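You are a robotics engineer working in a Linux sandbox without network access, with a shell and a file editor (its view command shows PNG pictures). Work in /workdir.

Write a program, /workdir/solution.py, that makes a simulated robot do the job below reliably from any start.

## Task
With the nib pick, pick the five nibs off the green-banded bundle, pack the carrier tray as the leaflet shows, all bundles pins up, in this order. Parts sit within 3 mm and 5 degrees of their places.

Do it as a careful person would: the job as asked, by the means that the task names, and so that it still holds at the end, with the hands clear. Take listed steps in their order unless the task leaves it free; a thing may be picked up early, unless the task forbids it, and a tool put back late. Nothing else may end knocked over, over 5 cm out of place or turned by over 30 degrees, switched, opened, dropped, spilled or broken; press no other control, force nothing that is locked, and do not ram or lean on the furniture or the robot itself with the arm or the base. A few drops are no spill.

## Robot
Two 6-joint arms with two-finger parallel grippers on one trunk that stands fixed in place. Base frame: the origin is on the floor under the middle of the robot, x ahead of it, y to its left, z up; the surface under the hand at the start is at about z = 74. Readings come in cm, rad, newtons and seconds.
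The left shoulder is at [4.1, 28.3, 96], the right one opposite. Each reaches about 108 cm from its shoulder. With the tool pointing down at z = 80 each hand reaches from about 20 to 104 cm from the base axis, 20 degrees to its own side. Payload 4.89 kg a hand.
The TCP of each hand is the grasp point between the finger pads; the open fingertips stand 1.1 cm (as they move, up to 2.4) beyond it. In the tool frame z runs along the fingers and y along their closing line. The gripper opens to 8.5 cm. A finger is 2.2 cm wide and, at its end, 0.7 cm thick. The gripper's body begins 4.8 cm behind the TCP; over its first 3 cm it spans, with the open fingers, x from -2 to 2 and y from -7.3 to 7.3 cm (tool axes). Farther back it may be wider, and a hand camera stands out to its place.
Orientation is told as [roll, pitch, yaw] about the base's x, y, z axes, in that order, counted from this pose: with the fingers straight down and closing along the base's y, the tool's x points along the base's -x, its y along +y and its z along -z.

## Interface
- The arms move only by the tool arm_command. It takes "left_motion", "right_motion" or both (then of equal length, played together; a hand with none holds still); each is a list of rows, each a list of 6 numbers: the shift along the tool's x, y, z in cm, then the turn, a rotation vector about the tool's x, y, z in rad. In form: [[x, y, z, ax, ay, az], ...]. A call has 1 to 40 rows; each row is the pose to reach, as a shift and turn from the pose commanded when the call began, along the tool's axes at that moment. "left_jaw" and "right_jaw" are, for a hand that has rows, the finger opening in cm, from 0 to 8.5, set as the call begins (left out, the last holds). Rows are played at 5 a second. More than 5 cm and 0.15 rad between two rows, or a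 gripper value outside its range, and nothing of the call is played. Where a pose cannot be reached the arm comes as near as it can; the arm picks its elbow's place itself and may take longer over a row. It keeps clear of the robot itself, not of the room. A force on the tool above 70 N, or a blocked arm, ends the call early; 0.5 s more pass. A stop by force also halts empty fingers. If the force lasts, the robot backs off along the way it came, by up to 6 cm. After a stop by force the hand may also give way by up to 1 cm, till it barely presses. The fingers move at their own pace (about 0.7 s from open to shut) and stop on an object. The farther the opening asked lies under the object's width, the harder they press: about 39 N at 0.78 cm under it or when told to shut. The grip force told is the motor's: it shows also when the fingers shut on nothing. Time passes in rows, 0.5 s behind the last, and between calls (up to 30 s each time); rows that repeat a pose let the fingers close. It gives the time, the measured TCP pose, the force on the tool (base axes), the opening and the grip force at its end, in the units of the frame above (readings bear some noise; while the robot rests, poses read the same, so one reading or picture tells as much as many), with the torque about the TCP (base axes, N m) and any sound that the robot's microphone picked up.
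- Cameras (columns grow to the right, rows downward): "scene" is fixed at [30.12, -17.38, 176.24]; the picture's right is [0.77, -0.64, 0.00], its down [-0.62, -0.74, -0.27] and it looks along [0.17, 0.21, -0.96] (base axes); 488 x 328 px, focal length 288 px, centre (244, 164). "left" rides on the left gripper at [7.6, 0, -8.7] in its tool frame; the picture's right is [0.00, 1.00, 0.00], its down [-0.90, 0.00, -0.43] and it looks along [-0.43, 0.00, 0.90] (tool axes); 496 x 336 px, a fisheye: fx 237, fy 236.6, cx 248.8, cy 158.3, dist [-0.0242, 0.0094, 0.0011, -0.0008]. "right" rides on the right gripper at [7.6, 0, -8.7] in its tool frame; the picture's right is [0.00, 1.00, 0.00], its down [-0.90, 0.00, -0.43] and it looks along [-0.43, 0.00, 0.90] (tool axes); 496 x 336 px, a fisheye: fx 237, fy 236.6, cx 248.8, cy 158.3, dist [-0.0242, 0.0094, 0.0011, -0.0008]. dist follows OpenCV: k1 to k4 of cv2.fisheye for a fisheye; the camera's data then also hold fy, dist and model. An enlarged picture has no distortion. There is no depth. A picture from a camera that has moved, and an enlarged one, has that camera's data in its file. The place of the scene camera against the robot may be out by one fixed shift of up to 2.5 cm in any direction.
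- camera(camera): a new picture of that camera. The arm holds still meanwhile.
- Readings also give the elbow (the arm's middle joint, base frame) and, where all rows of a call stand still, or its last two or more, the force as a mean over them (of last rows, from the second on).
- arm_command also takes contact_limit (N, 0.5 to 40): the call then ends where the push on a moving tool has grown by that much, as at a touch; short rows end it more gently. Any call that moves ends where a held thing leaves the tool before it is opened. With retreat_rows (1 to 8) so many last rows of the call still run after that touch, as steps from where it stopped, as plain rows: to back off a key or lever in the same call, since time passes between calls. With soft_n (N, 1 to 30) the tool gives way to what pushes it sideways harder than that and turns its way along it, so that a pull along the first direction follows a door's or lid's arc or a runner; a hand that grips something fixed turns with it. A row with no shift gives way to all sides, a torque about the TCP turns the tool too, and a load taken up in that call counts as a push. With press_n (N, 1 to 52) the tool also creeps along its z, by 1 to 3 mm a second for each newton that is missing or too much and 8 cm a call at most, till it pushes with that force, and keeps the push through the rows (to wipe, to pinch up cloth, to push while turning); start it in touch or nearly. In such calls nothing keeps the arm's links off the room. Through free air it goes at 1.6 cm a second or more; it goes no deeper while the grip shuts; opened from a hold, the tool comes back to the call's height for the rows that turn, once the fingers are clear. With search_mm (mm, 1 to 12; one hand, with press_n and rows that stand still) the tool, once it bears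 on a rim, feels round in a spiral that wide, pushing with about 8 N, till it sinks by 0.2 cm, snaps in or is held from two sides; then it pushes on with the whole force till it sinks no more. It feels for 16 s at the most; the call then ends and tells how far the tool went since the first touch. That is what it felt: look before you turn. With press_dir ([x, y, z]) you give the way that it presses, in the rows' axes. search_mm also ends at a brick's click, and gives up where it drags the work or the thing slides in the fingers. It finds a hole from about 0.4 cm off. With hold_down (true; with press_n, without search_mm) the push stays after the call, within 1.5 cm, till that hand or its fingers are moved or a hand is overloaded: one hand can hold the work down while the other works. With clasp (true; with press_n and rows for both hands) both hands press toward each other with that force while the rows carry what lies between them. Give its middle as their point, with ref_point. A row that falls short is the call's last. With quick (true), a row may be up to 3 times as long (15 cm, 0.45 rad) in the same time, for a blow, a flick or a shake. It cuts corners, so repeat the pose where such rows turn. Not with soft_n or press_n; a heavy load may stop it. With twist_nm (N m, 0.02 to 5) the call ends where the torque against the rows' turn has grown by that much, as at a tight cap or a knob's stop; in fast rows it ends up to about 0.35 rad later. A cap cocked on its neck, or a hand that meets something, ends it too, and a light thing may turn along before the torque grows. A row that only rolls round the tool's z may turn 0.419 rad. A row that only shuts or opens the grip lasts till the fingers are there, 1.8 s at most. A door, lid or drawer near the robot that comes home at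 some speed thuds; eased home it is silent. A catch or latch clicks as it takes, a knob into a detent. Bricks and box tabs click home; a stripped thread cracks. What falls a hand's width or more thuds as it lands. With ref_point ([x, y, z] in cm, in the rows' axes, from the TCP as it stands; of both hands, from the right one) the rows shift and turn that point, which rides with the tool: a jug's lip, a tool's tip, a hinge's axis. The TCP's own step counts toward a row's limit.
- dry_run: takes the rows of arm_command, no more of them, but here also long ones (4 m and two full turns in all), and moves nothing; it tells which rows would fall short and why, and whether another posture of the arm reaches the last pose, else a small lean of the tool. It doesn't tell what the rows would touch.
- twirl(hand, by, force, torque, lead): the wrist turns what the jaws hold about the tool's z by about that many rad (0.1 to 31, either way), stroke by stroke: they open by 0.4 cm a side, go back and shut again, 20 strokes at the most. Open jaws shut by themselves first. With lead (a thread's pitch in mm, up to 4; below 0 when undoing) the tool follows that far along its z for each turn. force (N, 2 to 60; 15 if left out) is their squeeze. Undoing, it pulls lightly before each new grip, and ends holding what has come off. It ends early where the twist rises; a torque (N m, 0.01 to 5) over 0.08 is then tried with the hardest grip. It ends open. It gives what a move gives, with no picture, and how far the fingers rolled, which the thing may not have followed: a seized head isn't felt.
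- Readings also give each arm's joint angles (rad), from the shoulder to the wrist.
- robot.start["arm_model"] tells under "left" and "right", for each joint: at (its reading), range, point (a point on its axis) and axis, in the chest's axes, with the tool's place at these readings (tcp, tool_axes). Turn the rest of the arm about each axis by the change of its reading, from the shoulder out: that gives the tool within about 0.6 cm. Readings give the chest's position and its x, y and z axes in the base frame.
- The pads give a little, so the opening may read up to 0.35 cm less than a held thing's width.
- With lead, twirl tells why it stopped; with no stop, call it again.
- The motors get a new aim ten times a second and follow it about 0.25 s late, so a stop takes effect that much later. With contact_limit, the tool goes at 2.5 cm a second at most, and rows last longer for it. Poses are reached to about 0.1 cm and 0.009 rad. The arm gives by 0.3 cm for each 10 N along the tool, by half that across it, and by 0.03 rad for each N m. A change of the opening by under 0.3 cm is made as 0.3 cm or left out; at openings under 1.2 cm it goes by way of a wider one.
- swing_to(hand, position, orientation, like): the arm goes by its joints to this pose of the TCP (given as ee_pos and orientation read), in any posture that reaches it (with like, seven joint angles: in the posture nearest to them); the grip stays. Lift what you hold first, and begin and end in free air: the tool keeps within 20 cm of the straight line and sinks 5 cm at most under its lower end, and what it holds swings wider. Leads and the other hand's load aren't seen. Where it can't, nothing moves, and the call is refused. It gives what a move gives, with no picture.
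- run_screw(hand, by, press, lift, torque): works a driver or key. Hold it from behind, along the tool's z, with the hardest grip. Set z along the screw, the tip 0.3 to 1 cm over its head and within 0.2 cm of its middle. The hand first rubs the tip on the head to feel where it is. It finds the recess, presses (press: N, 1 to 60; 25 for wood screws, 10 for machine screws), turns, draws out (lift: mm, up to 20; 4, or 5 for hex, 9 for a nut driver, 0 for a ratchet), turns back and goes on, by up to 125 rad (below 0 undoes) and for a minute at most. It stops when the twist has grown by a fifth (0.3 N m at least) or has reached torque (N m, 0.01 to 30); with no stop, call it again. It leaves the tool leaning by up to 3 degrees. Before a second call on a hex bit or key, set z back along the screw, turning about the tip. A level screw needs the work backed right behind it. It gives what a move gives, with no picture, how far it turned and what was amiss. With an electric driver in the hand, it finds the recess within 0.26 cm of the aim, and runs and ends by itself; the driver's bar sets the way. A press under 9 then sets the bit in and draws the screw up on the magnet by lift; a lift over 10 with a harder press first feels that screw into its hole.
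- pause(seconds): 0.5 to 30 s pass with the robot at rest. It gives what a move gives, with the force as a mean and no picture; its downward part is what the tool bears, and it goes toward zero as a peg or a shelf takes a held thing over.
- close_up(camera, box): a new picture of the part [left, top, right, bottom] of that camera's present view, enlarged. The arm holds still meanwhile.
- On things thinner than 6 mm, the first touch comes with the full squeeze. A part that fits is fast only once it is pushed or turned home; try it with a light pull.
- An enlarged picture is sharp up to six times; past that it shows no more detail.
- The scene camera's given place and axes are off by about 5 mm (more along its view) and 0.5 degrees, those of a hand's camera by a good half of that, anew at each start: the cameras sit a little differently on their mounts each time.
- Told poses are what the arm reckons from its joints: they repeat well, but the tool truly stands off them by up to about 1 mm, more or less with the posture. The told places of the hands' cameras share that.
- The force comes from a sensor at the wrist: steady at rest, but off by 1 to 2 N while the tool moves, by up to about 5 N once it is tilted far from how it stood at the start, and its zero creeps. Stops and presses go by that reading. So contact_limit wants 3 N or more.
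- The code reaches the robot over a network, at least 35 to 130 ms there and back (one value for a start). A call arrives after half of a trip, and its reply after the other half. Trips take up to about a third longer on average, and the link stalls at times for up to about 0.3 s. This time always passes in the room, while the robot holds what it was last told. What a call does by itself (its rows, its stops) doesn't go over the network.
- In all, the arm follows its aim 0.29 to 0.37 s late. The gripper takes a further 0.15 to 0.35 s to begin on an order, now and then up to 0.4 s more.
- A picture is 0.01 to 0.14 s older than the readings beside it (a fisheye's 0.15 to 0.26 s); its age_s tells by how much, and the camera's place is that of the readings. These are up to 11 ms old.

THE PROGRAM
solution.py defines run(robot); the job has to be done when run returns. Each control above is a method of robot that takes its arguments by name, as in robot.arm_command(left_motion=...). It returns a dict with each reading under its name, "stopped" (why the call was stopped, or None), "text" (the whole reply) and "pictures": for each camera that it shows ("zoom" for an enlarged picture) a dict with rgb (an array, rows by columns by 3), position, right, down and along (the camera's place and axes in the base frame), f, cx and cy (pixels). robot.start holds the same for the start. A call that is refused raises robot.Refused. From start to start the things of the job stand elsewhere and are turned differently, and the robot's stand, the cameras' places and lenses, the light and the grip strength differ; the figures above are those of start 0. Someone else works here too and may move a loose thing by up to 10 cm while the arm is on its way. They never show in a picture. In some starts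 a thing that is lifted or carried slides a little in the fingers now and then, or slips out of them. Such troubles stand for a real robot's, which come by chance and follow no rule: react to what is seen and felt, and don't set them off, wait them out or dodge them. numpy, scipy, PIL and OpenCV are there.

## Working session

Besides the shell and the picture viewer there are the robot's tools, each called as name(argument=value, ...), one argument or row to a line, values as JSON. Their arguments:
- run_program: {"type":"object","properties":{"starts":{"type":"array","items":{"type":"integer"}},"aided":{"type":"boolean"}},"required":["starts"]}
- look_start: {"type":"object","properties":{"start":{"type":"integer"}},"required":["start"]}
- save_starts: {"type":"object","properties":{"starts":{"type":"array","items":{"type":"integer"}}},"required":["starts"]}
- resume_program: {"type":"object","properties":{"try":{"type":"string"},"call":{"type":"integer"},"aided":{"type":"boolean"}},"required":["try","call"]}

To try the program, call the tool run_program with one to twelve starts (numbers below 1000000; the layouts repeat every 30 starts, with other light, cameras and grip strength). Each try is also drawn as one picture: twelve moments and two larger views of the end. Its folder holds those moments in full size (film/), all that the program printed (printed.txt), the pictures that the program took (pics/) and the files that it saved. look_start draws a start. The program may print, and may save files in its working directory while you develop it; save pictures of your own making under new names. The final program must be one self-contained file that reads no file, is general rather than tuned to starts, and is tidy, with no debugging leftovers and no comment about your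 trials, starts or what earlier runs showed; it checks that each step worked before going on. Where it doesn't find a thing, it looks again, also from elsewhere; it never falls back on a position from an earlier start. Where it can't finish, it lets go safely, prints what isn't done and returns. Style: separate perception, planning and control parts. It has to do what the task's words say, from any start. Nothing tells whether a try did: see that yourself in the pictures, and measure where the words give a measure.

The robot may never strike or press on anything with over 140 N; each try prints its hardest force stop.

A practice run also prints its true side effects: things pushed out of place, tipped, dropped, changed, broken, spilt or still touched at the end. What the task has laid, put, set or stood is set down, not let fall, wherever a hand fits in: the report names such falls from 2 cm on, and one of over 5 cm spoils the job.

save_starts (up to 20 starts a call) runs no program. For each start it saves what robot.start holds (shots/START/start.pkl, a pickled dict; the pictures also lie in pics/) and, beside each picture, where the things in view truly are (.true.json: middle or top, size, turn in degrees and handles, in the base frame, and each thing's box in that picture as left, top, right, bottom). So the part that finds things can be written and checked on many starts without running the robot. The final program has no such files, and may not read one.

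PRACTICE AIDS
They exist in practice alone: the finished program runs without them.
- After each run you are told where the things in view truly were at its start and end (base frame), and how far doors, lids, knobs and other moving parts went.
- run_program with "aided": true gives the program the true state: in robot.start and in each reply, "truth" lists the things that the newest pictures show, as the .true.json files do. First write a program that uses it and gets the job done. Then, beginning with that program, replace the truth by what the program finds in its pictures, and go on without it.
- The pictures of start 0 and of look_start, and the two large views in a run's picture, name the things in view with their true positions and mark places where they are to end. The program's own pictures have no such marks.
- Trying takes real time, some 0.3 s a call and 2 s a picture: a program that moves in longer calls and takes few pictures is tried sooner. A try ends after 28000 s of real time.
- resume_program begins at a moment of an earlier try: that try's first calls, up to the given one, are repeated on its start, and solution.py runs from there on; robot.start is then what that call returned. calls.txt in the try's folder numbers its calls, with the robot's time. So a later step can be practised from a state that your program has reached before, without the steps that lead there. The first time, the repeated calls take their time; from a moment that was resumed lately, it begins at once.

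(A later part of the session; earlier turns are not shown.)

```bash
cd /workdir && wc -l src/*.py && cat tmp/drop.py && cmp solution.py tmp/solution_023.py && echo same
```

```text
   118 src/a_geom.py
    85 src/b_kin.py
    60 src/b_parts.py
   104 src/c_view.py
   111 src/d_fit.py
   166 src/e_blue.py
   209 src/f_bundle.py
   138 src/g_divider.py
   102 src/h_pick.py
    80 src/i_refit.py
   193 src/j_room.py
   322 src/k_plan.py
   177 src/m_ctl.py
   161 src/n_scout.py
   439 src/p_job.py
  2465 total

import random
DROP = dict(rng=None, count={}, p={'bundle': 0.5, 'green bundle': 0.5, 'hood': 1.0}, nibs=False)
_fly = Hand.fly
def dropping_fly(self, goal, jaw=None):
    if DROP['rng'] is None: DROP['rng'] = random.Random(int(abs(self.robot.start['left_ee_pos'][0] * 1000 + self.robot.start['right_ee_pos'][1] * 77777)))
    rng, thing = DROP['rng'], self.load
    fresh = thing and self.aim.p[2] < 88 and self.held is not DROP.get('held')
    if fresh: DROP['held'] = self.held
    if not fresh or DROP['count'].get(id(thing), 0) >= 1 or rng.random() > DROP['p'].get(thing.kind, 0):
        return _fly(self, goal, jaw)
    DROP['count'][id(thing)] = DROP['count'].get(id(thing), 0) + 1
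    poses = [self.aim]
    for g in way_over(self.arm, self.bench, self.aim, self.joints, goal, self.cloud()) + [goal]:
        if np.abs(poses[-1].twist_to(g)).max() > 1e-6: poses += self.line(g, 3.0, poses[-1])
    poses = poses[1:] + poses[-1:] * 4
    k = rng.randint(1, min(12, len(poses) - 4))
    self.play(poses[:k], touching=True)
    self.load = None
    self.play(poses[k:k + 4], jaw=self.width + 0.7, touching=True)
    self.set_jaw(0.0)
    thing.pose = self.pose @ self.held
    raise thing.missing(f"the {thing.kind} slipped out of the {self.name} hand")
Hand.fly = dropping_fly
if not DROP['nibs']: Job.pick_nibs = lambda self: None
same
```

run_program(
  starts=[51,52,30,31,34,35,39,42,43,48,57,58],
  aided=true,
)

```text
start 51: the program ran to its end; ended at 1962 s after 993 calls; force stops 0; side effects: ct bundle4 on the floor; picture: runs/023_start51/film.png
truly, at the start (base frame, cm): nib pick middle [48.0, -6.2, 75.7], turned -90.0 degrees; green-banded bundle middle [53.9, 2.7, 76.0], turned 169.0 degrees; carrier tray middle [75.3, 4.3, 76.2], turned 18.0 degrees; slotted divider middle [66.9, 24.0, 76.3], turned -90.0 degrees; slotted divider middle [70.3, 24.0, 76.3], turned -90.0 degrees; slotted divider middle [73.7, 24.0, 76.3], turned -90.0 degrees; slotted divider middle [77.1, 24.0, 76.3], turned -90.0 degrees; picked tube bundle middle [48.6, 34.5, 76.3], turned -83.0 degrees; picked tube bundle middle [56.3, 34.8, 77.7], turned -48.0 degrees; picked tube bundle middle [48.9, 24.1, 76.3], turned 84.0 degrees; picked tube bundle middle [56.7, 24.4, 76.3], turned -90.0 degrees; picked tube bundle middle [48.6, -25.0, 77.7], turned 79.0 degrees; picked tube bundle middle [56.3, -23.8, 76.3], turned 102.0 degrees; picked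 tube bundle middle [50.2, -35.2, 76.3], turned -78.0 degrees; picked tube bundle middle [57.9, -34.0, 77.7], turned -161.0 degrees; dust hood middle [76.9, -16.5, 77.2], turned 90.0 degrees
truly, at the end (base frame, cm): nib pick middle [48.0, -6.2, 75.7], turned -90.0 degrees; green-banded bundle middle [75.1, 4.2, 77.8], turned -31.0 degrees; carrier tray middle [75.2, 4.2, 76.2], turned 18.0 degrees; slotted divider middle [75.9, 1.8, 76.3], turned -162.0 degrees; slotted divider middle [74.4, 6.6, 76.3], turned -162.0 degrees; slotted divider middle [77.5, 5.0, 76.3], turned -72.0 degrees; slotted divider middle [72.8, 3.5, 76.3], turned -72.0 degrees; picked tube bundle middle [73.5, 9.0, 77.8], turned -28.0 degrees; picked tube bundle middle [78.3, 10.6, 77.8], turned -82.0 degrees; picked tube bundle middle [51.7, 24.5, 76.3], turned 147.0 degrees; picked tube bundle middle [57.1, 24.4, 76.3], turned 129.0 degrees; picked tube bundle middle [-13.7, -64.6, 1.9], turned 112.0 degrees; picked tube bundle middle [56.4, -23.9, 76.3], turned 153.0 degrees; picked tube bundle middle [50.2, -35.2, 76.3], turned 163.0 degrees; picked tube bundle middle [57.9, -34.0, 77.7], turned -161.0 degrees; dust hood middle [76.9, -16.5, 77.2], turned 90.0 degrees
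[186 c86] Could not yet fit the dividers: the divider slipped out of the left hand.
[395 c185] Could not yet pack the eight other bundles: the bundle slipped out of the left hand.
[486 c227] Could not yet pack the eight other bundles: the bundle slipped out of the left hand.
[581 c270] Could not yet pack the eight other bundles: the bundle slipped out of the left hand.
[1962 c993] Not done: pack the eight other bundles; fit the hood
[1962 c993] real 2841 cpu 315

start 52: the program ran to its end; ended at 1662 s after 896 calls; force stops 0; side effects: none; picture: runs/023_start52/film.png
truly, at the start (base frame, cm): nib pick middle [58.0, -1.2, 75.7], turned -90.0 degrees; green-banded bundle middle [56.2, 9.3, 76.0], turned -178.0 degrees; carrier tray middle [76.8, 2.3, 76.2], turned 10.0 degrees; slotted divider middle [76.9, 29.0, 76.3], turned -90.0 degrees; slotted divider middle [80.3, 29.0, 76.3], turned -90.0 degrees; slotted divider middle [83.7, 29.0, 76.3], turned -90.0 degrees; slotted divider middle [87.1, 29.0, 76.3], turned -90.0 degrees; picked tube bundle middle [59.9, 38.5, 76.3], turned -83.0 degrees; picked tube bundle middle [67.6, 39.0, 77.7], turned -47.0 degrees; picked tube bundle middle [60.4, 28.2, 76.3], turned 85.0 degrees; picked tube bundle middle [68.2, 28.5, 76.3], turned -90.0 degrees; picked tube bundle middle [63.4, -22.2, 77.7], turned 70.0 degrees; picked tube bundle middle [71.3, -22.0, 76.3], turned 93.0 degrees; picked tube bundle middle [63.5, -32.5, 76.3], turned -87.0 degrees; picked tube bundle middle [71.4, -32.4, 77.7], turned -170.0 degrees; dust hood middle [89.1, -21.7, 77.2], turned 177.0 degrees
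truly, at the end (base frame, cm): nib pick middle [58.0, -1.2, 75.7], turned -90.0 degrees; green-banded bundle middle [76.7, 2.3, 77.8], turned -30.0 degrees; carrier tray middle [76.8, 2.3, 76.2], turned 10.0 degrees; slotted divider middle [77.2, -0.2, 76.3], turned -170.0 degrees; slotted divider middle [76.4, 4.8, 76.3], turned -170.0 degrees; slotted divider middle [79.3, 2.7, 76.3], turned 100.0 degrees; slotted divider middle [74.3, 1.8, 76.3], turned 100.0 degrees; picked tube bundle middle [76.0, 7.2, 77.8], turned 144.0 degrees; picked tube bundle middle [80.9, 8.0, 77.8], turned -78.0 degrees; picked tube bundle middle [71.0, 6.3, 77.8], turned 42.0 degrees; picked tube bundle middle [81.7, 3.2, 77.8], turned -30.0 degrees; picked tube bundle middle [72.8, -3.5, 77.8], turned 131.0 degrees; picked tube bundle middle [71.9, 1.3, 77.8], turned 59.0 degrees; picked tube bundle middle [82.5, -1.9, 77.8], turned 59.0 degrees; picked tube bundle middle [77.6, -2.6, 77.8], turned -103.0 degrees; dust hood middle [84.9, -14.3, 78.9], turned -177.0 degrees
[399 c190] Could not yet pack the eight other bundles: the bundle slipped out of the left hand.
[495 c233] Could not yet pack the eight other bundles: the bundle slipped out of the left hand.
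[556 c262] Could not yet pack the eight other bundles: the bundle slipped out of the right hand.
[621 c292] Could not yet pack the eight other bundles: the bundle slipped out of the right hand.
[1662 c896] Not done: fit the hood
[1662 c896] real 2571 cpu 208

start 30: the program ran to its end; ended at 1970 s after 947 calls; force stops 0; side effects: none; picture: runs/023_start30/film.png
truly, at the start (base frame, cm): nib pick middle [48.0, -6.2, 75.7], turned -90.0 degrees; green-banded bundle middle [46.0, 9.0, 76.0], turned 159.0 degrees; carrier tray middle [70.9, -1.4, 76.2], turned 40.0 degrees; slotted divider middle [66.9, 24.0, 76.3], turned -90.0 degrees; slotted divider middle [70.3, 24.0, 76.3], turned -90.0 degrees; slotted divider middle [73.7, 24.0, 76.3], turned -90.0 degrees; slotted divider middle [77.1, 24.0, 76.3], turned -90.0 degrees; picked tube bundle middle [49.3, 32.6, 76.3], turned -79.0 degrees; picked tube bundle middle [57.0, 33.5, 77.7], turned -44.0 degrees; picked tube bundle middle [50.5, 22.2, 76.3], turned 88.0 degrees; picked tube bundle middle [58.2, 23.1, 76.3], turned -86.0 degrees; picked tube bundle middle [47.8, -28.4, 77.7], turned 74.0 degrees; picked tube bundle middle [55.6, -27.8, 76.3], turned 97.0 degrees; picked tube bundle middle [48.5, -38.7, 76.3], turned -83.0 degrees; picked tube bundle middle [56.3, -38.2, 77.7], turned -166.0 degrees; dust hood middle [75.1, -26.3, 77.2], turned -83.0 degrees
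truly, at the end (base frame, cm): nib pick middle [48.0, -6.2, 75.7], turned -90.0 degrees; green-banded bundle middle [71.0, -1.3, 77.8], turned -76.0 degrees; carrier tray middle [70.9, -1.5, 76.2], turned 40.0 degrees; slotted divider middle [72.5, -3.4, 76.3], turned 40.0 degrees; slotted divider middle [69.3, 0.4, 76.3], turned 40.0 degrees; slotted divider middle [72.9, 0.1, 76.3], turned 130.0 degrees; slotted divider middle [69.0, -3.1, 76.3], turned 130.0 degrees; picked tube bundle middle [67.6, 2.4, 77.8], turned 30.0 degrees; picked tube bundle middle [71.6, 5.6, 77.8], turned -44.0 degrees; picked tube bundle middle [74.7, 1.8, 77.8], turned 30.0 degrees; picked tube bundle middle [63.9, -0.7, 77.8], turned -74.0 degrees; picked tube bundle middle [70.2, -8.6, 77.8], turned 53.0 degrees; picked tube bundle middle [78.0, -2.2, 77.8], turned 144.0 degrees; picked tube bundle middle [74.2, -5.3, 77.8], turned -31.0 degrees; picked tube bundle middle [67.1, -4.7, 77.8], turned 0.0 degrees; dust hood middle [70.9, -1.5, 80.5], turned -50.0 degrees
[313 c151] Could not yet put the green bundle in the middle: the green bundle slipped out of the left hand.
[370 c175] Could not yet put the green bundle in the middle: the green bundle slipped out of the left hand.
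[494 c233] Could not yet pack the eight other bundles: the bundle slipped out of the left hand.
[622 c293] Could not yet pack the eight other bundles: the bundle slipped out of the left hand.
[1970 c947] The job is done.
[1970 c947] real 2935 cpu 251

start 31: the program ran to its end; ended at 1588 s after 713 calls; force stops 0; side effects: none; picture: runs/023_start31/film.png
truly, at the start (base frame, cm): nib pick middle [58.0, -6.2, 75.7], turned -90.0 degrees; green-banded bundle middle [56.7, 8.4, 76.0], turned 176.0 degrees; carrier tray middle [78.8, 2.1, 76.2], turned -99.0 degrees; slotted divider middle [76.9, 24.0, 76.3], turned -90.0 degrees; slotted divider middle [80.3, 24.0, 76.3], turned -90.0 degrees; slotted divider middle [83.7, 24.0, 76.3], turned -90.0 degrees; slotted divider middle [87.1, 24.0, 76.3], turned -90.0 degrees; picked tube bundle middle [58.7, 33.5, 76.3], turned -85.0 degrees; picked tube bundle middle [66.4, 33.7, 77.7], turned -49.0 degrees; picked tube bundle middle [58.8, 23.1, 76.3], turned 83.0 degrees; picked tube bundle middle [66.6, 23.2, 76.3], turned -91.0 degrees; picked tube bundle middle [58.0, -23.9, 77.7], turned 68.0 degrees; picked tube bundle middle [65.8, -24.1, 76.3], turned 91.0 degrees; picked tube bundle middle [57.7, -34.2, 76.3], turned -89.0 degrees; picked tube bundle middle [65.5, -34.5, 77.7], turned -172.0 degrees; dust hood middle [85.6, -31.8, 77.2], turned -44.0 degrees
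truly, at the end (base frame, cm): nib pick middle [58.3, -3.5, 75.7], turned -92.0 degrees; green-banded bundle middle [78.9, 2.1, 77.8], turned -59.0 degrees; carrier tray middle [78.9, 2.1, 76.2], turned -99.0 degrees; slotted divider middle [81.3, 1.7, 76.3], turned 81.0 degrees; slotted divider middle [76.3, 2.5, 76.3], turned 81.0 degrees; slotted divider middle [79.3, 4.6, 76.3], turned 171.0 degrees; slotted divider middle [78.4, -0.3, 76.3], turned 171.0 degrees; picked tube bundle middle [74.7, 7.8, 77.8], turned -58.0 degrees; picked tube bundle middle [74.0, 2.9, 77.8], turned -126.0 degrees; picked tube bundle middle [79.6, 7.0, 77.8], turned -59.0 degrees; picked tube bundle middle [84.6, 6.3, 77.8], turned -58.0 degrees; picked tube bundle middle [77.7, -2.4, 77.8], turned -6.0 degrees; picked tube bundle middle [73.0, -2.2, 77.8], turned 66.0 degrees; picked tube bundle middle [83.9, 1.4, 77.8], turned -133.0 degrees; picked tube bundle middle [82.8, -3.5, 77.8], turned -145.0 degrees; dust hood middle [80.0, -12.0, 80.3], turned -24.0 degrees
[330 c152] Could not yet put the green bundle in the middle: the green bundle slipped out of the left hand.
[423 c196] Could not yet pack the eight other bundles: the bundle slipped out of the left hand.
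[452 c208] Could not yet pack the eight other bundles: the bundle slipped out of the left hand.
[550 c250] Could not yet pack the eight other bundles: the bundle slipped out of the right hand.
[1588 c713] Not done: fit the hood
[1588 c713] real 2614 cpu 263

start 34: the program ran to its end; ended at 2161 s after 1231 calls; force stops 0; side effects: none; picture: runs/023_start34/film.png
truly, at the start (base frame, cm): nib pick middle [48.0, 3.8, 75.7], turned -90.0 degrees; green-banded bundle middle [52.0, 13.9, 76.0], turned -179.0 degrees; carrier tray middle [69.0, 8.8, 76.2], turned 63.0 degrees; slotted divider middle [66.9, 34.0, 76.3], turned -90.0 degrees; slotted divider middle [70.3, 34.0, 76.3], turned -90.0 degrees; slotted divider middle [73.7, 34.0, 76.3], turned -90.0 degrees; slotted divider middle [77.1, 34.0, 76.3], turned -90.0 degrees; picked tube bundle middle [47.8, 44.7, 76.3], turned -81.0 degrees; picked tube bundle middle [55.5, 45.3, 77.7], turned -46.0 degrees; picked tube bundle middle [48.6, 34.3, 76.3], turned 86.0 degrees; picked tube bundle middle [56.3, 34.9, 76.3], turned -88.0 degrees; picked tube bundle middle [49.4, -14.4, 77.7], turned 70.0 degrees; picked tube bundle middle [57.2, -14.3, 76.3], turned 93.0 degrees; picked tube bundle middle [49.4, -24.7, 76.3], turned -87.0 degrees; picked tube bundle middle [57.3, -24.7, 77.7], turned -170.0 degrees; dust hood middle [76.5, -24.2, 77.2], turned -113.0 degrees
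truly, at the end (base frame, cm): nib pick middle [48.0, 3.8, 75.7], turned -90.0 degrees; green-banded bundle middle [69.2, 8.8, 77.8], turned -145.0 degrees; carrier tray middle [69.1, 8.7, 76.2], turned 63.0 degrees; slotted divider middle [71.3, 7.6, 76.3], turned 63.0 degrees; slotted divider middle [66.8, 9.9, 76.3], turned 63.0 degrees; slotted divider middle [70.2, 10.9, 76.3], turned -27.0 degrees; slotted divider middle [68.0, 6.5, 76.3], turned -27.0 degrees; picked tube bundle middle [66.8, 15.5, 77.8], turned -45.0 degrees; picked tube bundle middle [75.7, 10.9, 77.8], turned 89.0 degrees; picked tube bundle middle [64.6, 11.1, 77.8], turned -46.0 degrees; picked tube bundle middle [71.2, 13.3, 77.8], turned -14.0 degrees; picked tube bundle middle [71.3, 2.0, 77.8], turned 85.0 degrees; picked tube bundle middle [62.3, 6.5, 77.8], turned 16.0 degrees; picked tube bundle middle [73.6, 6.5, 77.8], turned -113.0 degrees; picked tube bundle middle [66.8, 4.3, 77.8], turned -155.0 degrees; dust hood middle [73.7, -10.7, 78.9], turned -78.0 degrees
[395 c191] Could not yet put the green bundle in the middle: the green bundle slipped out of the left hand.
[486 c235] Could not yet pack the eight other bundles: the bundle slipped out of the left hand.
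[513 c247] Could not yet pack the eight other bundles: the bundle slipped out of the left hand.
[608 c289] Could not yet pack the eight other bundles: the bundle slipped out of the left hand.
[2161 c1231] Not done: fit the hood
[2161 c1231] real 3190 cpu 270

start 35: the program ran to its end; ended at 1163 s after 448 calls; force stops 0; side effects: none; picture: runs/023_start35/film.png
truly, at the start (base frame, cm): nib pick middle [63.0, 3.8, 75.7], turned -90.0 degrees; green-banded bundle middle [70.0, 11.6, 76.0], turned 153.0 degrees; carrier tray middle [86.4, 11.9, 76.2], turned -22.0 degrees; slotted divider middle [81.9, 34.0, 76.3], turned -90.0 degrees; slotted divider middle [85.3, 34.0, 76.3], turned -90.0 degrees; slotted divider middle [88.7, 34.0, 76.3], turned -90.0 degrees; slotted divider middle [92.1, 34.0, 76.3], turned -90.0 degrees; picked tube bundle middle [65.6, 43.2, 76.3], turned -87.0 degrees; picked tube bundle middle [73.4, 43.1, 77.7], turned -51.0 degrees; picked tube bundle middle [65.4, 32.8, 76.3], turned 81.0 degrees; picked tube bundle middle [73.2, 32.7, 76.3], turned -94.0 degrees; picked tube bundle middle [63.1, -13.9, 77.7], turned 66.0 degrees; picked tube bundle middle [70.9, -14.4, 76.3], turned 89.0 degrees; picked tube bundle middle [62.4, -24.2, 76.3], turned -91.0 degrees; picked tube bundle middle [70.2, -24.8, 77.7], turned -174.0 degrees; dust hood middle [90.8, -14.8, 77.2], turned -92.0 degrees
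truly, at the end (base frame, cm): nib pick middle [64.3, 3.6, 75.4], turned -61.0 degrees; green-banded bundle middle [86.5, 11.9, 77.8], turned -71.0 degrees; carrier tray middle [86.4, 11.9, 76.2], turned -21.0 degrees; slotted divider middle [88.7, 11.0, 76.3], turned -111.0 degrees; slotted divider middle [84.1, 12.8, 76.3], turned -112.0 degrees; slotted divider middle [87.4, 14.2, 76.3], turned 159.0 degrees; slotted divider middle [85.5, 9.6, 76.3], turned 159.0 degrees; picked tube bundle middle [81.6, 13.6, 77.8], turned 30.0 degrees; picked tube bundle middle [83.5, 18.4, 77.8], turned -21.0 degrees; picked tube bundle middle [88.2, 16.5, 77.8], turned 31.0 degrees; picked tube bundle middle [67.5, 32.9, 77.7], turned 98.0 degrees; picked tube bundle middle [63.1, -13.9, 77.7], turned 66.0 degrees; picked tube bundle middle [70.9, -14.4, 76.3], turned 89.0 degrees; picked tube bundle middle [62.4, -24.2, 76.3], turned -91.0 degrees; picked tube bundle middle [70.2, -24.8, 77.7], turned -174.0 degrees; dust hood middle [90.8, -14.8, 77.2], turned -92.0 degrees
[361 c163] Could not yet put the green bundle in the middle: the green bundle slipped out of the left hand.
[519 c230] Could not yet pack the eight other bundles: the bundle slipped out of the left hand.
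[742 c315] Could not yet pack the eight other bundles: the left hand cannot reach the place of the bundle.
[755 c318] Could not yet pack the eight other bundles: the bundle slipped out of the left hand.
[1163 c448] Not done: pack the eight other bundles; fit the hood
[1163 c448] real 1985 cpu 244

start 39: the program ran to its end; ended at 1314 s after 522 calls; force stops 0; side effects: none; picture: runs/023_start39/film.png
truly, at the start (base frame, cm): nib pick middle [58.0, -11.2, 75.7], turned -90.0 degrees; green-banded bundle middle [56.2, 3.8, 76.0], turned 141.0 degrees; carrier tray middle [77.7, -5.4, 76.2], turned 15.0 degrees; slotted divider middle [76.9, 19.0, 76.3], turned -90.0 degrees; slotted divider middle [80.3, 19.0, 76.3], turned -90.0 degrees; slotted divider middle [83.7, 19.0, 76.3], turned -90.0 degrees; slotted divider middle [87.1, 19.0, 76.3], turned -90.0 degrees; picked tube bundle middle [60.7, 33.4, 76.3], turned -92.0 degrees; picked tube bundle middle [68.5, 32.6, 77.7], turned -57.0 degrees; picked tube bundle middle [59.5, 23.1, 76.3], turned 75.0 degrees; picked tube bundle middle [67.2, 22.2, 76.3], turned -99.0 degrees; picked tube bundle middle [59.5, -31.6, 77.7], turned 69.0 degrees; picked tube bundle middle [67.3, -31.7, 76.3], turned 92.0 degrees; picked tube bundle middle [59.3, -41.9, 76.3], turned -88.0 degrees; picked tube bundle middle [67.1, -42.1, 77.7], turned -171.0 degrees; dust hood middle [86.8, -27.8, 77.2], turned -92.0 degrees
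truly, at the end (base frame, cm): nib pick middle [58.2, -10.0, 75.7], turned -94.0 degrees; green-banded bundle middle [78.3, -5.1, 77.8], turned -31.0 degrees; carrier tray middle [78.4, -5.1, 76.2], turned 12.0 degrees; slotted divider middle [78.9, -7.6, 76.3], turned -168.0 degrees; slotted divider middle [77.8, -2.7, 76.3], turned -168.0 degrees; slotted divider middle [80.8, -4.6, 76.3], turned 102.0 degrees; slotted divider middle [75.9, -5.7, 76.3], turned 102.0 degrees; picked tube bundle middle [82.3, 0.9, 77.8], turned -176.0 degrees; picked tube bundle middle [65.5, 24.1, 76.2], turned -82.0 degrees; picked tube bundle middle [63.1, -1.7, 76.0], turned 19.0 degrees; picked tube bundle middle [77.2, -0.2, 77.8], turned -63.0 degrees; picked tube bundle middle [74.5, -11.2, 77.8], turned 147.0 degrees; picked tube bundle middle [67.2, -6.5, 77.0], turned -170.0 degrees; picked tube bundle middle [84.3, -9.1, 77.8], turned 45.0 degrees; picked tube bundle middle [79.4, -10.0, 77.8], turned -87.0 degrees; dust hood middle [86.8, -27.8, 77.2], turned -92.0 degrees
[396 c184] Could not yet pack the eight other bundles: the bundle slipped out of the left hand.
[425 c196] Could not yet pack the eight other bundles: the bundle slipped out of the left hand.
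[527 c238] Could not yet pack the eight other bundles: the bundle slipped out of the right hand.
[586 c266] Could not yet pack the eight other bundles: the bundle slipped out of the right hand.
[1314 c522] Not done: pack the eight other bundles; fit the hood
[1314 c522] real 2377 cpu 267

start 42: the program ran to its end; ended at 503 s after 229 calls; force stops 0; side effects: none; picture: runs/023_start42/film.png
truly, at the start (base frame, cm): nib pick middle [58.0, -1.2, 75.7], turned -90.0 degrees; green-banded bundle middle [60.8, 10.0, 76.0], turned 159.0 degrees; carrier tray middle [77.3, 5.9, 76.2], turned -93.0 degrees; slotted divider middle [76.9, 29.0, 76.3], turned -90.0 degrees; slotted divider middle [80.3, 29.0, 76.3], turned -90.0 degrees; slotted divider middle [83.8, 29.5, 76.3], turned -90.0 degrees; slotted divider middle [87.1, 29.0, 76.3], turned -90.0 degrees; picked tube bundle middle [59.8, 39.0, 76.3], turned -81.0 degrees; picked tube bundle middle [67.5, 39.6, 77.7], turned -46.0 degrees; picked tube bundle middle [60.6, 28.6, 76.3], turned 86.0 degrees; picked tube bundle middle [68.4, 29.2, 76.3], turned -88.0 degrees; picked tube bundle middle [58.3, -20.8, 77.7], turned 70.0 degrees; picked tube bundle middle [66.1, -20.8, 76.3], turned 93.0 degrees; picked tube bundle middle [58.2, -31.2, 76.3], turned -87.0 degrees; picked tube bundle middle [66.1, -31.2, 77.7], turned -170.0 degrees; dust hood middle [83.4, -16.1, 77.2], turned -88.0 degrees
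truly, at the end (base frame, cm): 
[323 c154] Could not yet put the green bundle in the middle: the green bundle slipped out of the left hand.
[342 c162] Could not yet put the green bundle in the middle: the green bundle is not where it was.
[370 c175] Could not yet put the green bundle in the middle: the green bundle is not where it was.
[412 c192] Could not yet put the green bundle in the middle: something is in the way of setting the green bundle down.
[503 c229] Not done: put the green bundle in the middle; pack the eight other bundles; fit the hood
[503 c229] real 849 cpu 54

start 43: the program ran to its end; ended at 2589 s after 1295 calls; force stops 0; side effects: none; picture: runs/023_start43/film.png
truly, at the start (base frame, cm): nib pick middle [68.0, -1.2, 75.7], turned -90.0 degrees; green-banded bundle middle [66.4, 10.1, 76.0], turned 152.0 degrees; carrier tray middle [88.5, 3.0, 76.2], turned 92.0 degrees; slotted divider middle [85.5, 29.5, 75.9], turned -89.0 degrees; slotted divider middle [90.3, 29.0, 76.3], turned -90.0 degrees; slotted divider middle [93.7, 29.0, 76.3], turned -90.0 degrees; slotted divider middle [97.1, 29.0, 76.3], turned -90.0 degrees; picked tube bundle middle [67.9, 40.2, 76.3], turned -84.0 degrees; picked tube bundle middle [75.6, 40.5, 77.7], turned -49.0 degrees; picked tube bundle middle [68.1, 29.8, 76.3], turned 83.0 degrees; picked tube bundle middle [75.9, 30.0, 76.3], turned -91.0 degrees; picked tube bundle middle [70.2, -17.7, 77.7], turned 64.0 degrees; picked tube bundle middle [78.0, -18.4, 76.3], turned 87.0 degrees; picked tube bundle middle [69.2, -28.0, 76.3], turned -93.0 degrees; picked tube bundle middle [77.0, -28.7, 77.7], turned -176.0 degrees; dust hood middle [95.5, -18.4, 77.2],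 turned 99.0 degrees
truly, at the end (base frame, cm): nib pick middle [68.0, -1.2, 75.7], turned -90.0 degrees; green-banded bundle middle [80.3, 1.4, 77.8], turned 28.0 degrees; carrier tray middle [80.4, 1.4, 76.2], turned 91.0 degrees; slotted divider middle [80.5, -1.1, 76.3], turned -179.0 degrees; slotted divider middle [80.3, 3.9, 76.3], turned -179.0 degrees; slotted divider middle [82.9, 1.5, 76.3], turned 91.0 degrees; slotted divider middle [77.9, 1.3, 76.3], turned 91.0 degrees; picked tube bundle middle [80.4, 6.4, 77.8], turned 171.0 degrees; picked tube bundle middle [75.4, 6.4, 77.8], turned -95.0 degrees; picked tube bundle middle [85.3, 6.4, 77.8], turned 99.0 degrees; picked tube bundle middle [85.1, 1.8, 77.8], turned -22.0 degrees; picked tube bundle middle [80.5, -3.7, 77.8], turned 105.0 degrees; picked tube bundle middle [75.4, 1.2, 77.8], turned 44.0 degrees; picked tube bundle middle [85.4, -3.5, 77.8], turned -99.0 degrees; picked tube bundle middle [75.6, -3.6, 77.8], turned -137.0 degrees; dust hood middle [87.1, -6.3, 81.2], turned 90.0 degrees
[323 c155] Could not yet put the green bundle in the middle: the green bundle slipped out of the left hand.
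[447 c216] Could not yet pack the eight other bundles: the bundle slipped out of the left hand.
[571 c272] Could not yet pack the eight other bundles: the bundle slipped out of the left hand.
[664 c316] Could not yet pack the eight other bundles: the bundle slipped out of the left hand.
[2589 c1295] Not done: fit the hood
[2589 c1295] real 3722 cpu 365

start 48: the program ran to its end; ended at 1596 s after 744 calls; force stops 0; side effects: none; picture: runs/023_start48/film.png
truly, at the start (base frame, cm): nib pick middle [58.0, -6.2, 75.7], turned -90.0 degrees; green-banded bundle middle [63.8, 7.1, 76.0], turned -170.0 degrees; carrier tray middle [81.1, -4.9, 76.2], turned -71.0 degrees; slotted divider middle [90.7, 19.5, 75.9], turned -94.0 degrees; slotted divider middle [80.3, 24.0, 76.3], turned -90.0 degrees; slotted divider middle [83.7, 24.0, 76.3], turned -90.0 degrees; slotted divider middle [87.1, 24.0, 76.3], turned -90.0 degrees; picked tube bundle middle [57.8, 30.6, 76.3], turned -78.0 degrees; picked tube bundle middle [65.5, 31.7, 77.7], turned -43.0 degrees; picked tube bundle middle [59.1, 20.3, 76.3], turned 89.0 degrees; picked tube bundle middle [66.9, 21.3, 76.3], turned -85.0 degrees; picked tube bundle middle [59.2, -28.7, 77.7], turned 69.0 degrees; picked tube bundle middle [67.0, -28.8, 76.3], turned 92.0 degrees; picked tube bundle middle [59.1, -39.0, 76.3], turned -88.0 degrees; picked tube bundle middle [66.9, -39.1, 77.7], turned -171.0 degrees; dust hood middle [84.1, -29.8, 77.2], turned 81.0 degrees
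truly, at the end (base frame, cm): nib pick middle [58.0, -6.2, 75.7], turned -90.0 degrees; green-banded bundle middle [78.0, -3.4, 77.8], turned -31.0 degrees; carrier tray middle [78.1, -3.3, 76.2], turned -71.0 degrees; slotted divider middle [77.3, -0.9, 76.3], turned 19.0 degrees; slotted divider middle [79.0, -5.7, 76.3], turned 19.0 degrees; slotted divider middle [80.5, -2.5, 76.3], turned -71.0 degrees; slotted divider middle [75.8, -4.1, 76.3], turned -71.0 degrees; picked tube bundle middle [81.3, 2.9, 77.8], turned 8.0 degrees; picked tube bundle middle [82.9, -1.4, 77.8], turned -175.0 degrees; picked tube bundle middle [76.5, 1.3, 77.8], turned 62.0 degrees; picked tube bundle middle [71.8, -0.3, 77.8], turned 61.0 degrees; picked tube bundle middle [75.1, -9.8, 77.8], turned 129.0 degrees; picked tube bundle middle [73.5, -5.1, 77.8], turned 61.0 degrees; picked tube bundle middle [84.5, -6.5, 77.8], turned 61.0 degrees; picked tube bundle middle [79.8, -8.0, 77.8], turned -113.0 degrees; dust hood middle [79.6, -11.6, 80.5], turned 91.0 degrees
[342 c159] Could not yet put the green bundle in the middle: the green bundle slipped out of the left hand.
[438 c203] Could not yet pack the eight other bundles: the bundle slipped out of the left hand.
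[469 c215] Could not yet pack the eight other bundles: the bundle slipped out of the left hand.
[482 c220] Could not yet pack the eight other bundles: the bundle is not where it was.
[1596 c744] Not done: fit the hood
[1596 c744] real 2579 cpu 241

start 57: the program ran to its end; ended at 1064 s after 518 calls; force stops 0; side effects: none; picture: runs/023_start57/film.png
truly, at the start (base frame, cm): nib pick middle [63.0, -11.2, 75.7], turned -90.0 degrees; green-banded bundle middle [62.1, -0.8, 76.0], turned -172.0 degrees; carrier tray middle [78.6, -4.2, 76.2], turned -90.0 degrees; slotted divider middle [81.9, 19.0, 76.3], turned -90.0 degrees; slotted divider middle [85.3, 19.0, 76.3], turned -90.0 degrees; slotted divider middle [88.7, 19.0, 76.3], turned -90.0 degrees; slotted divider middle [92.1, 19.0, 76.3], turned -90.0 degrees; picked tube bundle middle [65.9, 25.4, 76.3], turned -88.0 degrees; picked tube bundle middle [73.6, 25.1, 77.7], turned -53.0 degrees; picked tube bundle middle [65.4, 15.1, 76.3], turned 79.0 degrees; picked tube bundle middle [73.2, 14.7, 76.3], turned -95.0 degrees; picked tube bundle middle [64.6, -27.6, 77.7], turned 65.0 degrees; picked tube bundle middle [72.4, -28.2, 76.3], turned 88.0 degrees; picked tube bundle middle [63.7, -37.9, 76.3], turned -92.0 degrees; picked tube bundle middle [71.6, -38.6, 77.7], turned -175.0 degrees; dust hood middle [89.8, -24.4, 77.2], turned 98.0 degrees
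truly, at the end (base frame, cm): nib pick middle [62.9, -11.6, 75.7], turned -92.0 degrees; green-banded bundle middle [76.5, -4.0, 77.8], turned -115.0 degrees; carrier tray middle [76.4, -4.1, 76.2], turned -89.0 degrees; slotted divider middle [76.5, -6.6, 76.3], turned 0.0 degrees; slotted divider middle [76.4, -1.6, 76.3], turned 0.0 degrees; slotted divider middle [78.9, -4.1, 76.3], turned -89.0 degrees; slotted divider middle [73.9, -4.1, 76.3], turned -89.0 degrees; picked tube bundle middle [71.4, 0.8, 77.8], turned 99.0 degrees; picked tube bundle middle [76.4, 0.9, 77.8], turned -104.0 degrees; picked tube bundle middle [81.3, 1.0, 77.8], turned -45.0 degrees; picked tube bundle middle [81.3, -4.1, 77.8], turned -44.0 degrees; picked tube bundle middle [71.5, -9.3, 77.8], turned 116.0 degrees; picked tube bundle middle [71.3, -4.3, 77.8], turned 45.0 degrees; picked tube bundle middle [81.4, -9.3, 77.8], turned 45.0 degrees; picked tube bundle middle [76.5, -9.1, 77.8], turned -113.0 degrees; dust hood middle [76.4, -4.1, 80.5], turned 91.0 degrees
[233 c112] Could not yet fit the dividers: the divider slipped out of the left hand.
[341 c163] Could not yet put the green bundle in the middle: the green bundle slipped out of the left hand.
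[428 c207] Could not yet pack the eight other bundles: the bundle slipped out of the left hand.
[487 c237] Could not yet pack the eight other bundles: the bundle slipped out of the left hand.
[1064 c517] The job is done.
[1064 c517] real 1795 cpu 112

start 58: the program ran to its end; ended at 1370 s after 599 calls; force stops 0; side effects: none; picture: runs/023_start58/film.png
truly, at the start (base frame, cm): nib pick middle [58.0, -1.2, 75.7], turned -90.0 degrees; green-banded bundle middle [65.3, 4.6, 76.0], turned 168.0 degrees; carrier tray middle [82.6, 4.7, 76.2], turned -101.0 degrees; slotted divider middle [76.9, 29.0, 76.3], turned -90.0 degrees; slotted divider middle [91.7, 25.1, 75.9], turned -91.0 degrees; slotted divider middle [83.7, 29.0, 76.3], turned -90.0 degrees; slotted divider middle [87.1, 29.0, 76.3], turned -90.0 degrees; picked tube bundle middle [60.1, 37.3, 76.3], turned -85.0 degrees; picked tube bundle middle [67.9, 37.4, 77.7], turned -50.0 degrees; picked tube bundle middle [60.2, 26.9, 76.3], turned 82.0 degrees; picked tube bundle middle [68.0, 26.9, 76.3], turned -92.0 degrees; picked tube bundle middle [59.2, -23.5, 77.7], turned 69.0 degrees; picked tube bundle middle [67.0, -23.6, 76.3], turned 92.0 degrees; picked tube bundle middle [58.9, -33.8, 76.3], turned -88.0 degrees; picked tube bundle middle [66.8, -34.0, 77.7], turned -171.0 degrees; dust hood middle [83.7, -21.6, 77.2], turned -89.0 degrees
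truly, at the end (base frame, cm): nib pick middle [58.0, -1.2, 75.7], turned -90.0 degrees; green-banded bundle middle [78.8, 2.3, 77.8], turned 7.0 degrees; carrier tray middle [78.6, 1.9, 76.2], turned -101.0 degrees; slotted divider middle [81.1, 1.4, 76.3], turned -101.0 degrees; slotted divider middle [76.2, 2.3, 76.3], turned -101.0 degrees; slotted divider middle [79.2, 4.4, 76.3], turned -11.0 degrees; slotted divider middle [78.2, -0.5, 76.3], turned -11.0 degrees; picked tube bundle middle [74.6, 7.8, 77.8], turned -59.0 degrees; picked tube bundle middle [79.5, 6.8, 77.8], turned 152.0 degrees; picked tube bundle middle [60.2, 26.9, 76.3], turned 60.0 degrees; picked tube bundle middle [65.3, 27.1, 76.3], turned -5.0 degrees; picked tube bundle middle [76.8, -1.7, 79.8], turned -179.0 degrees; picked tube bundle middle [70.0, -10.3, 77.4], turned -61.0 degrees; picked tube bundle middle [82.6, -4.0, 77.8], turned 31.0 degrees; picked tube bundle middle [73.7, -23.1, 79.6], turned -171.0 degrees; dust hood middle [83.8, -21.6, 77.2], turned -88.0 degrees
[244 c112] Could not yet fit the dividers: the divider is not where it was.
[388 c174] Could not yet put the green bundle in the middle: the green bundle slipped out of the left hand.
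[480 c217] Could not yet pack the eight other bundles: the bundle slipped out of the left hand.
[580 c260] Could not yet pack the eight other bundles: the bundle slipped out of the right hand.
[1370 c599] Not done: pack the eight other bundles; fit the hood
[1370 c599] real 2218 cpu 195
```

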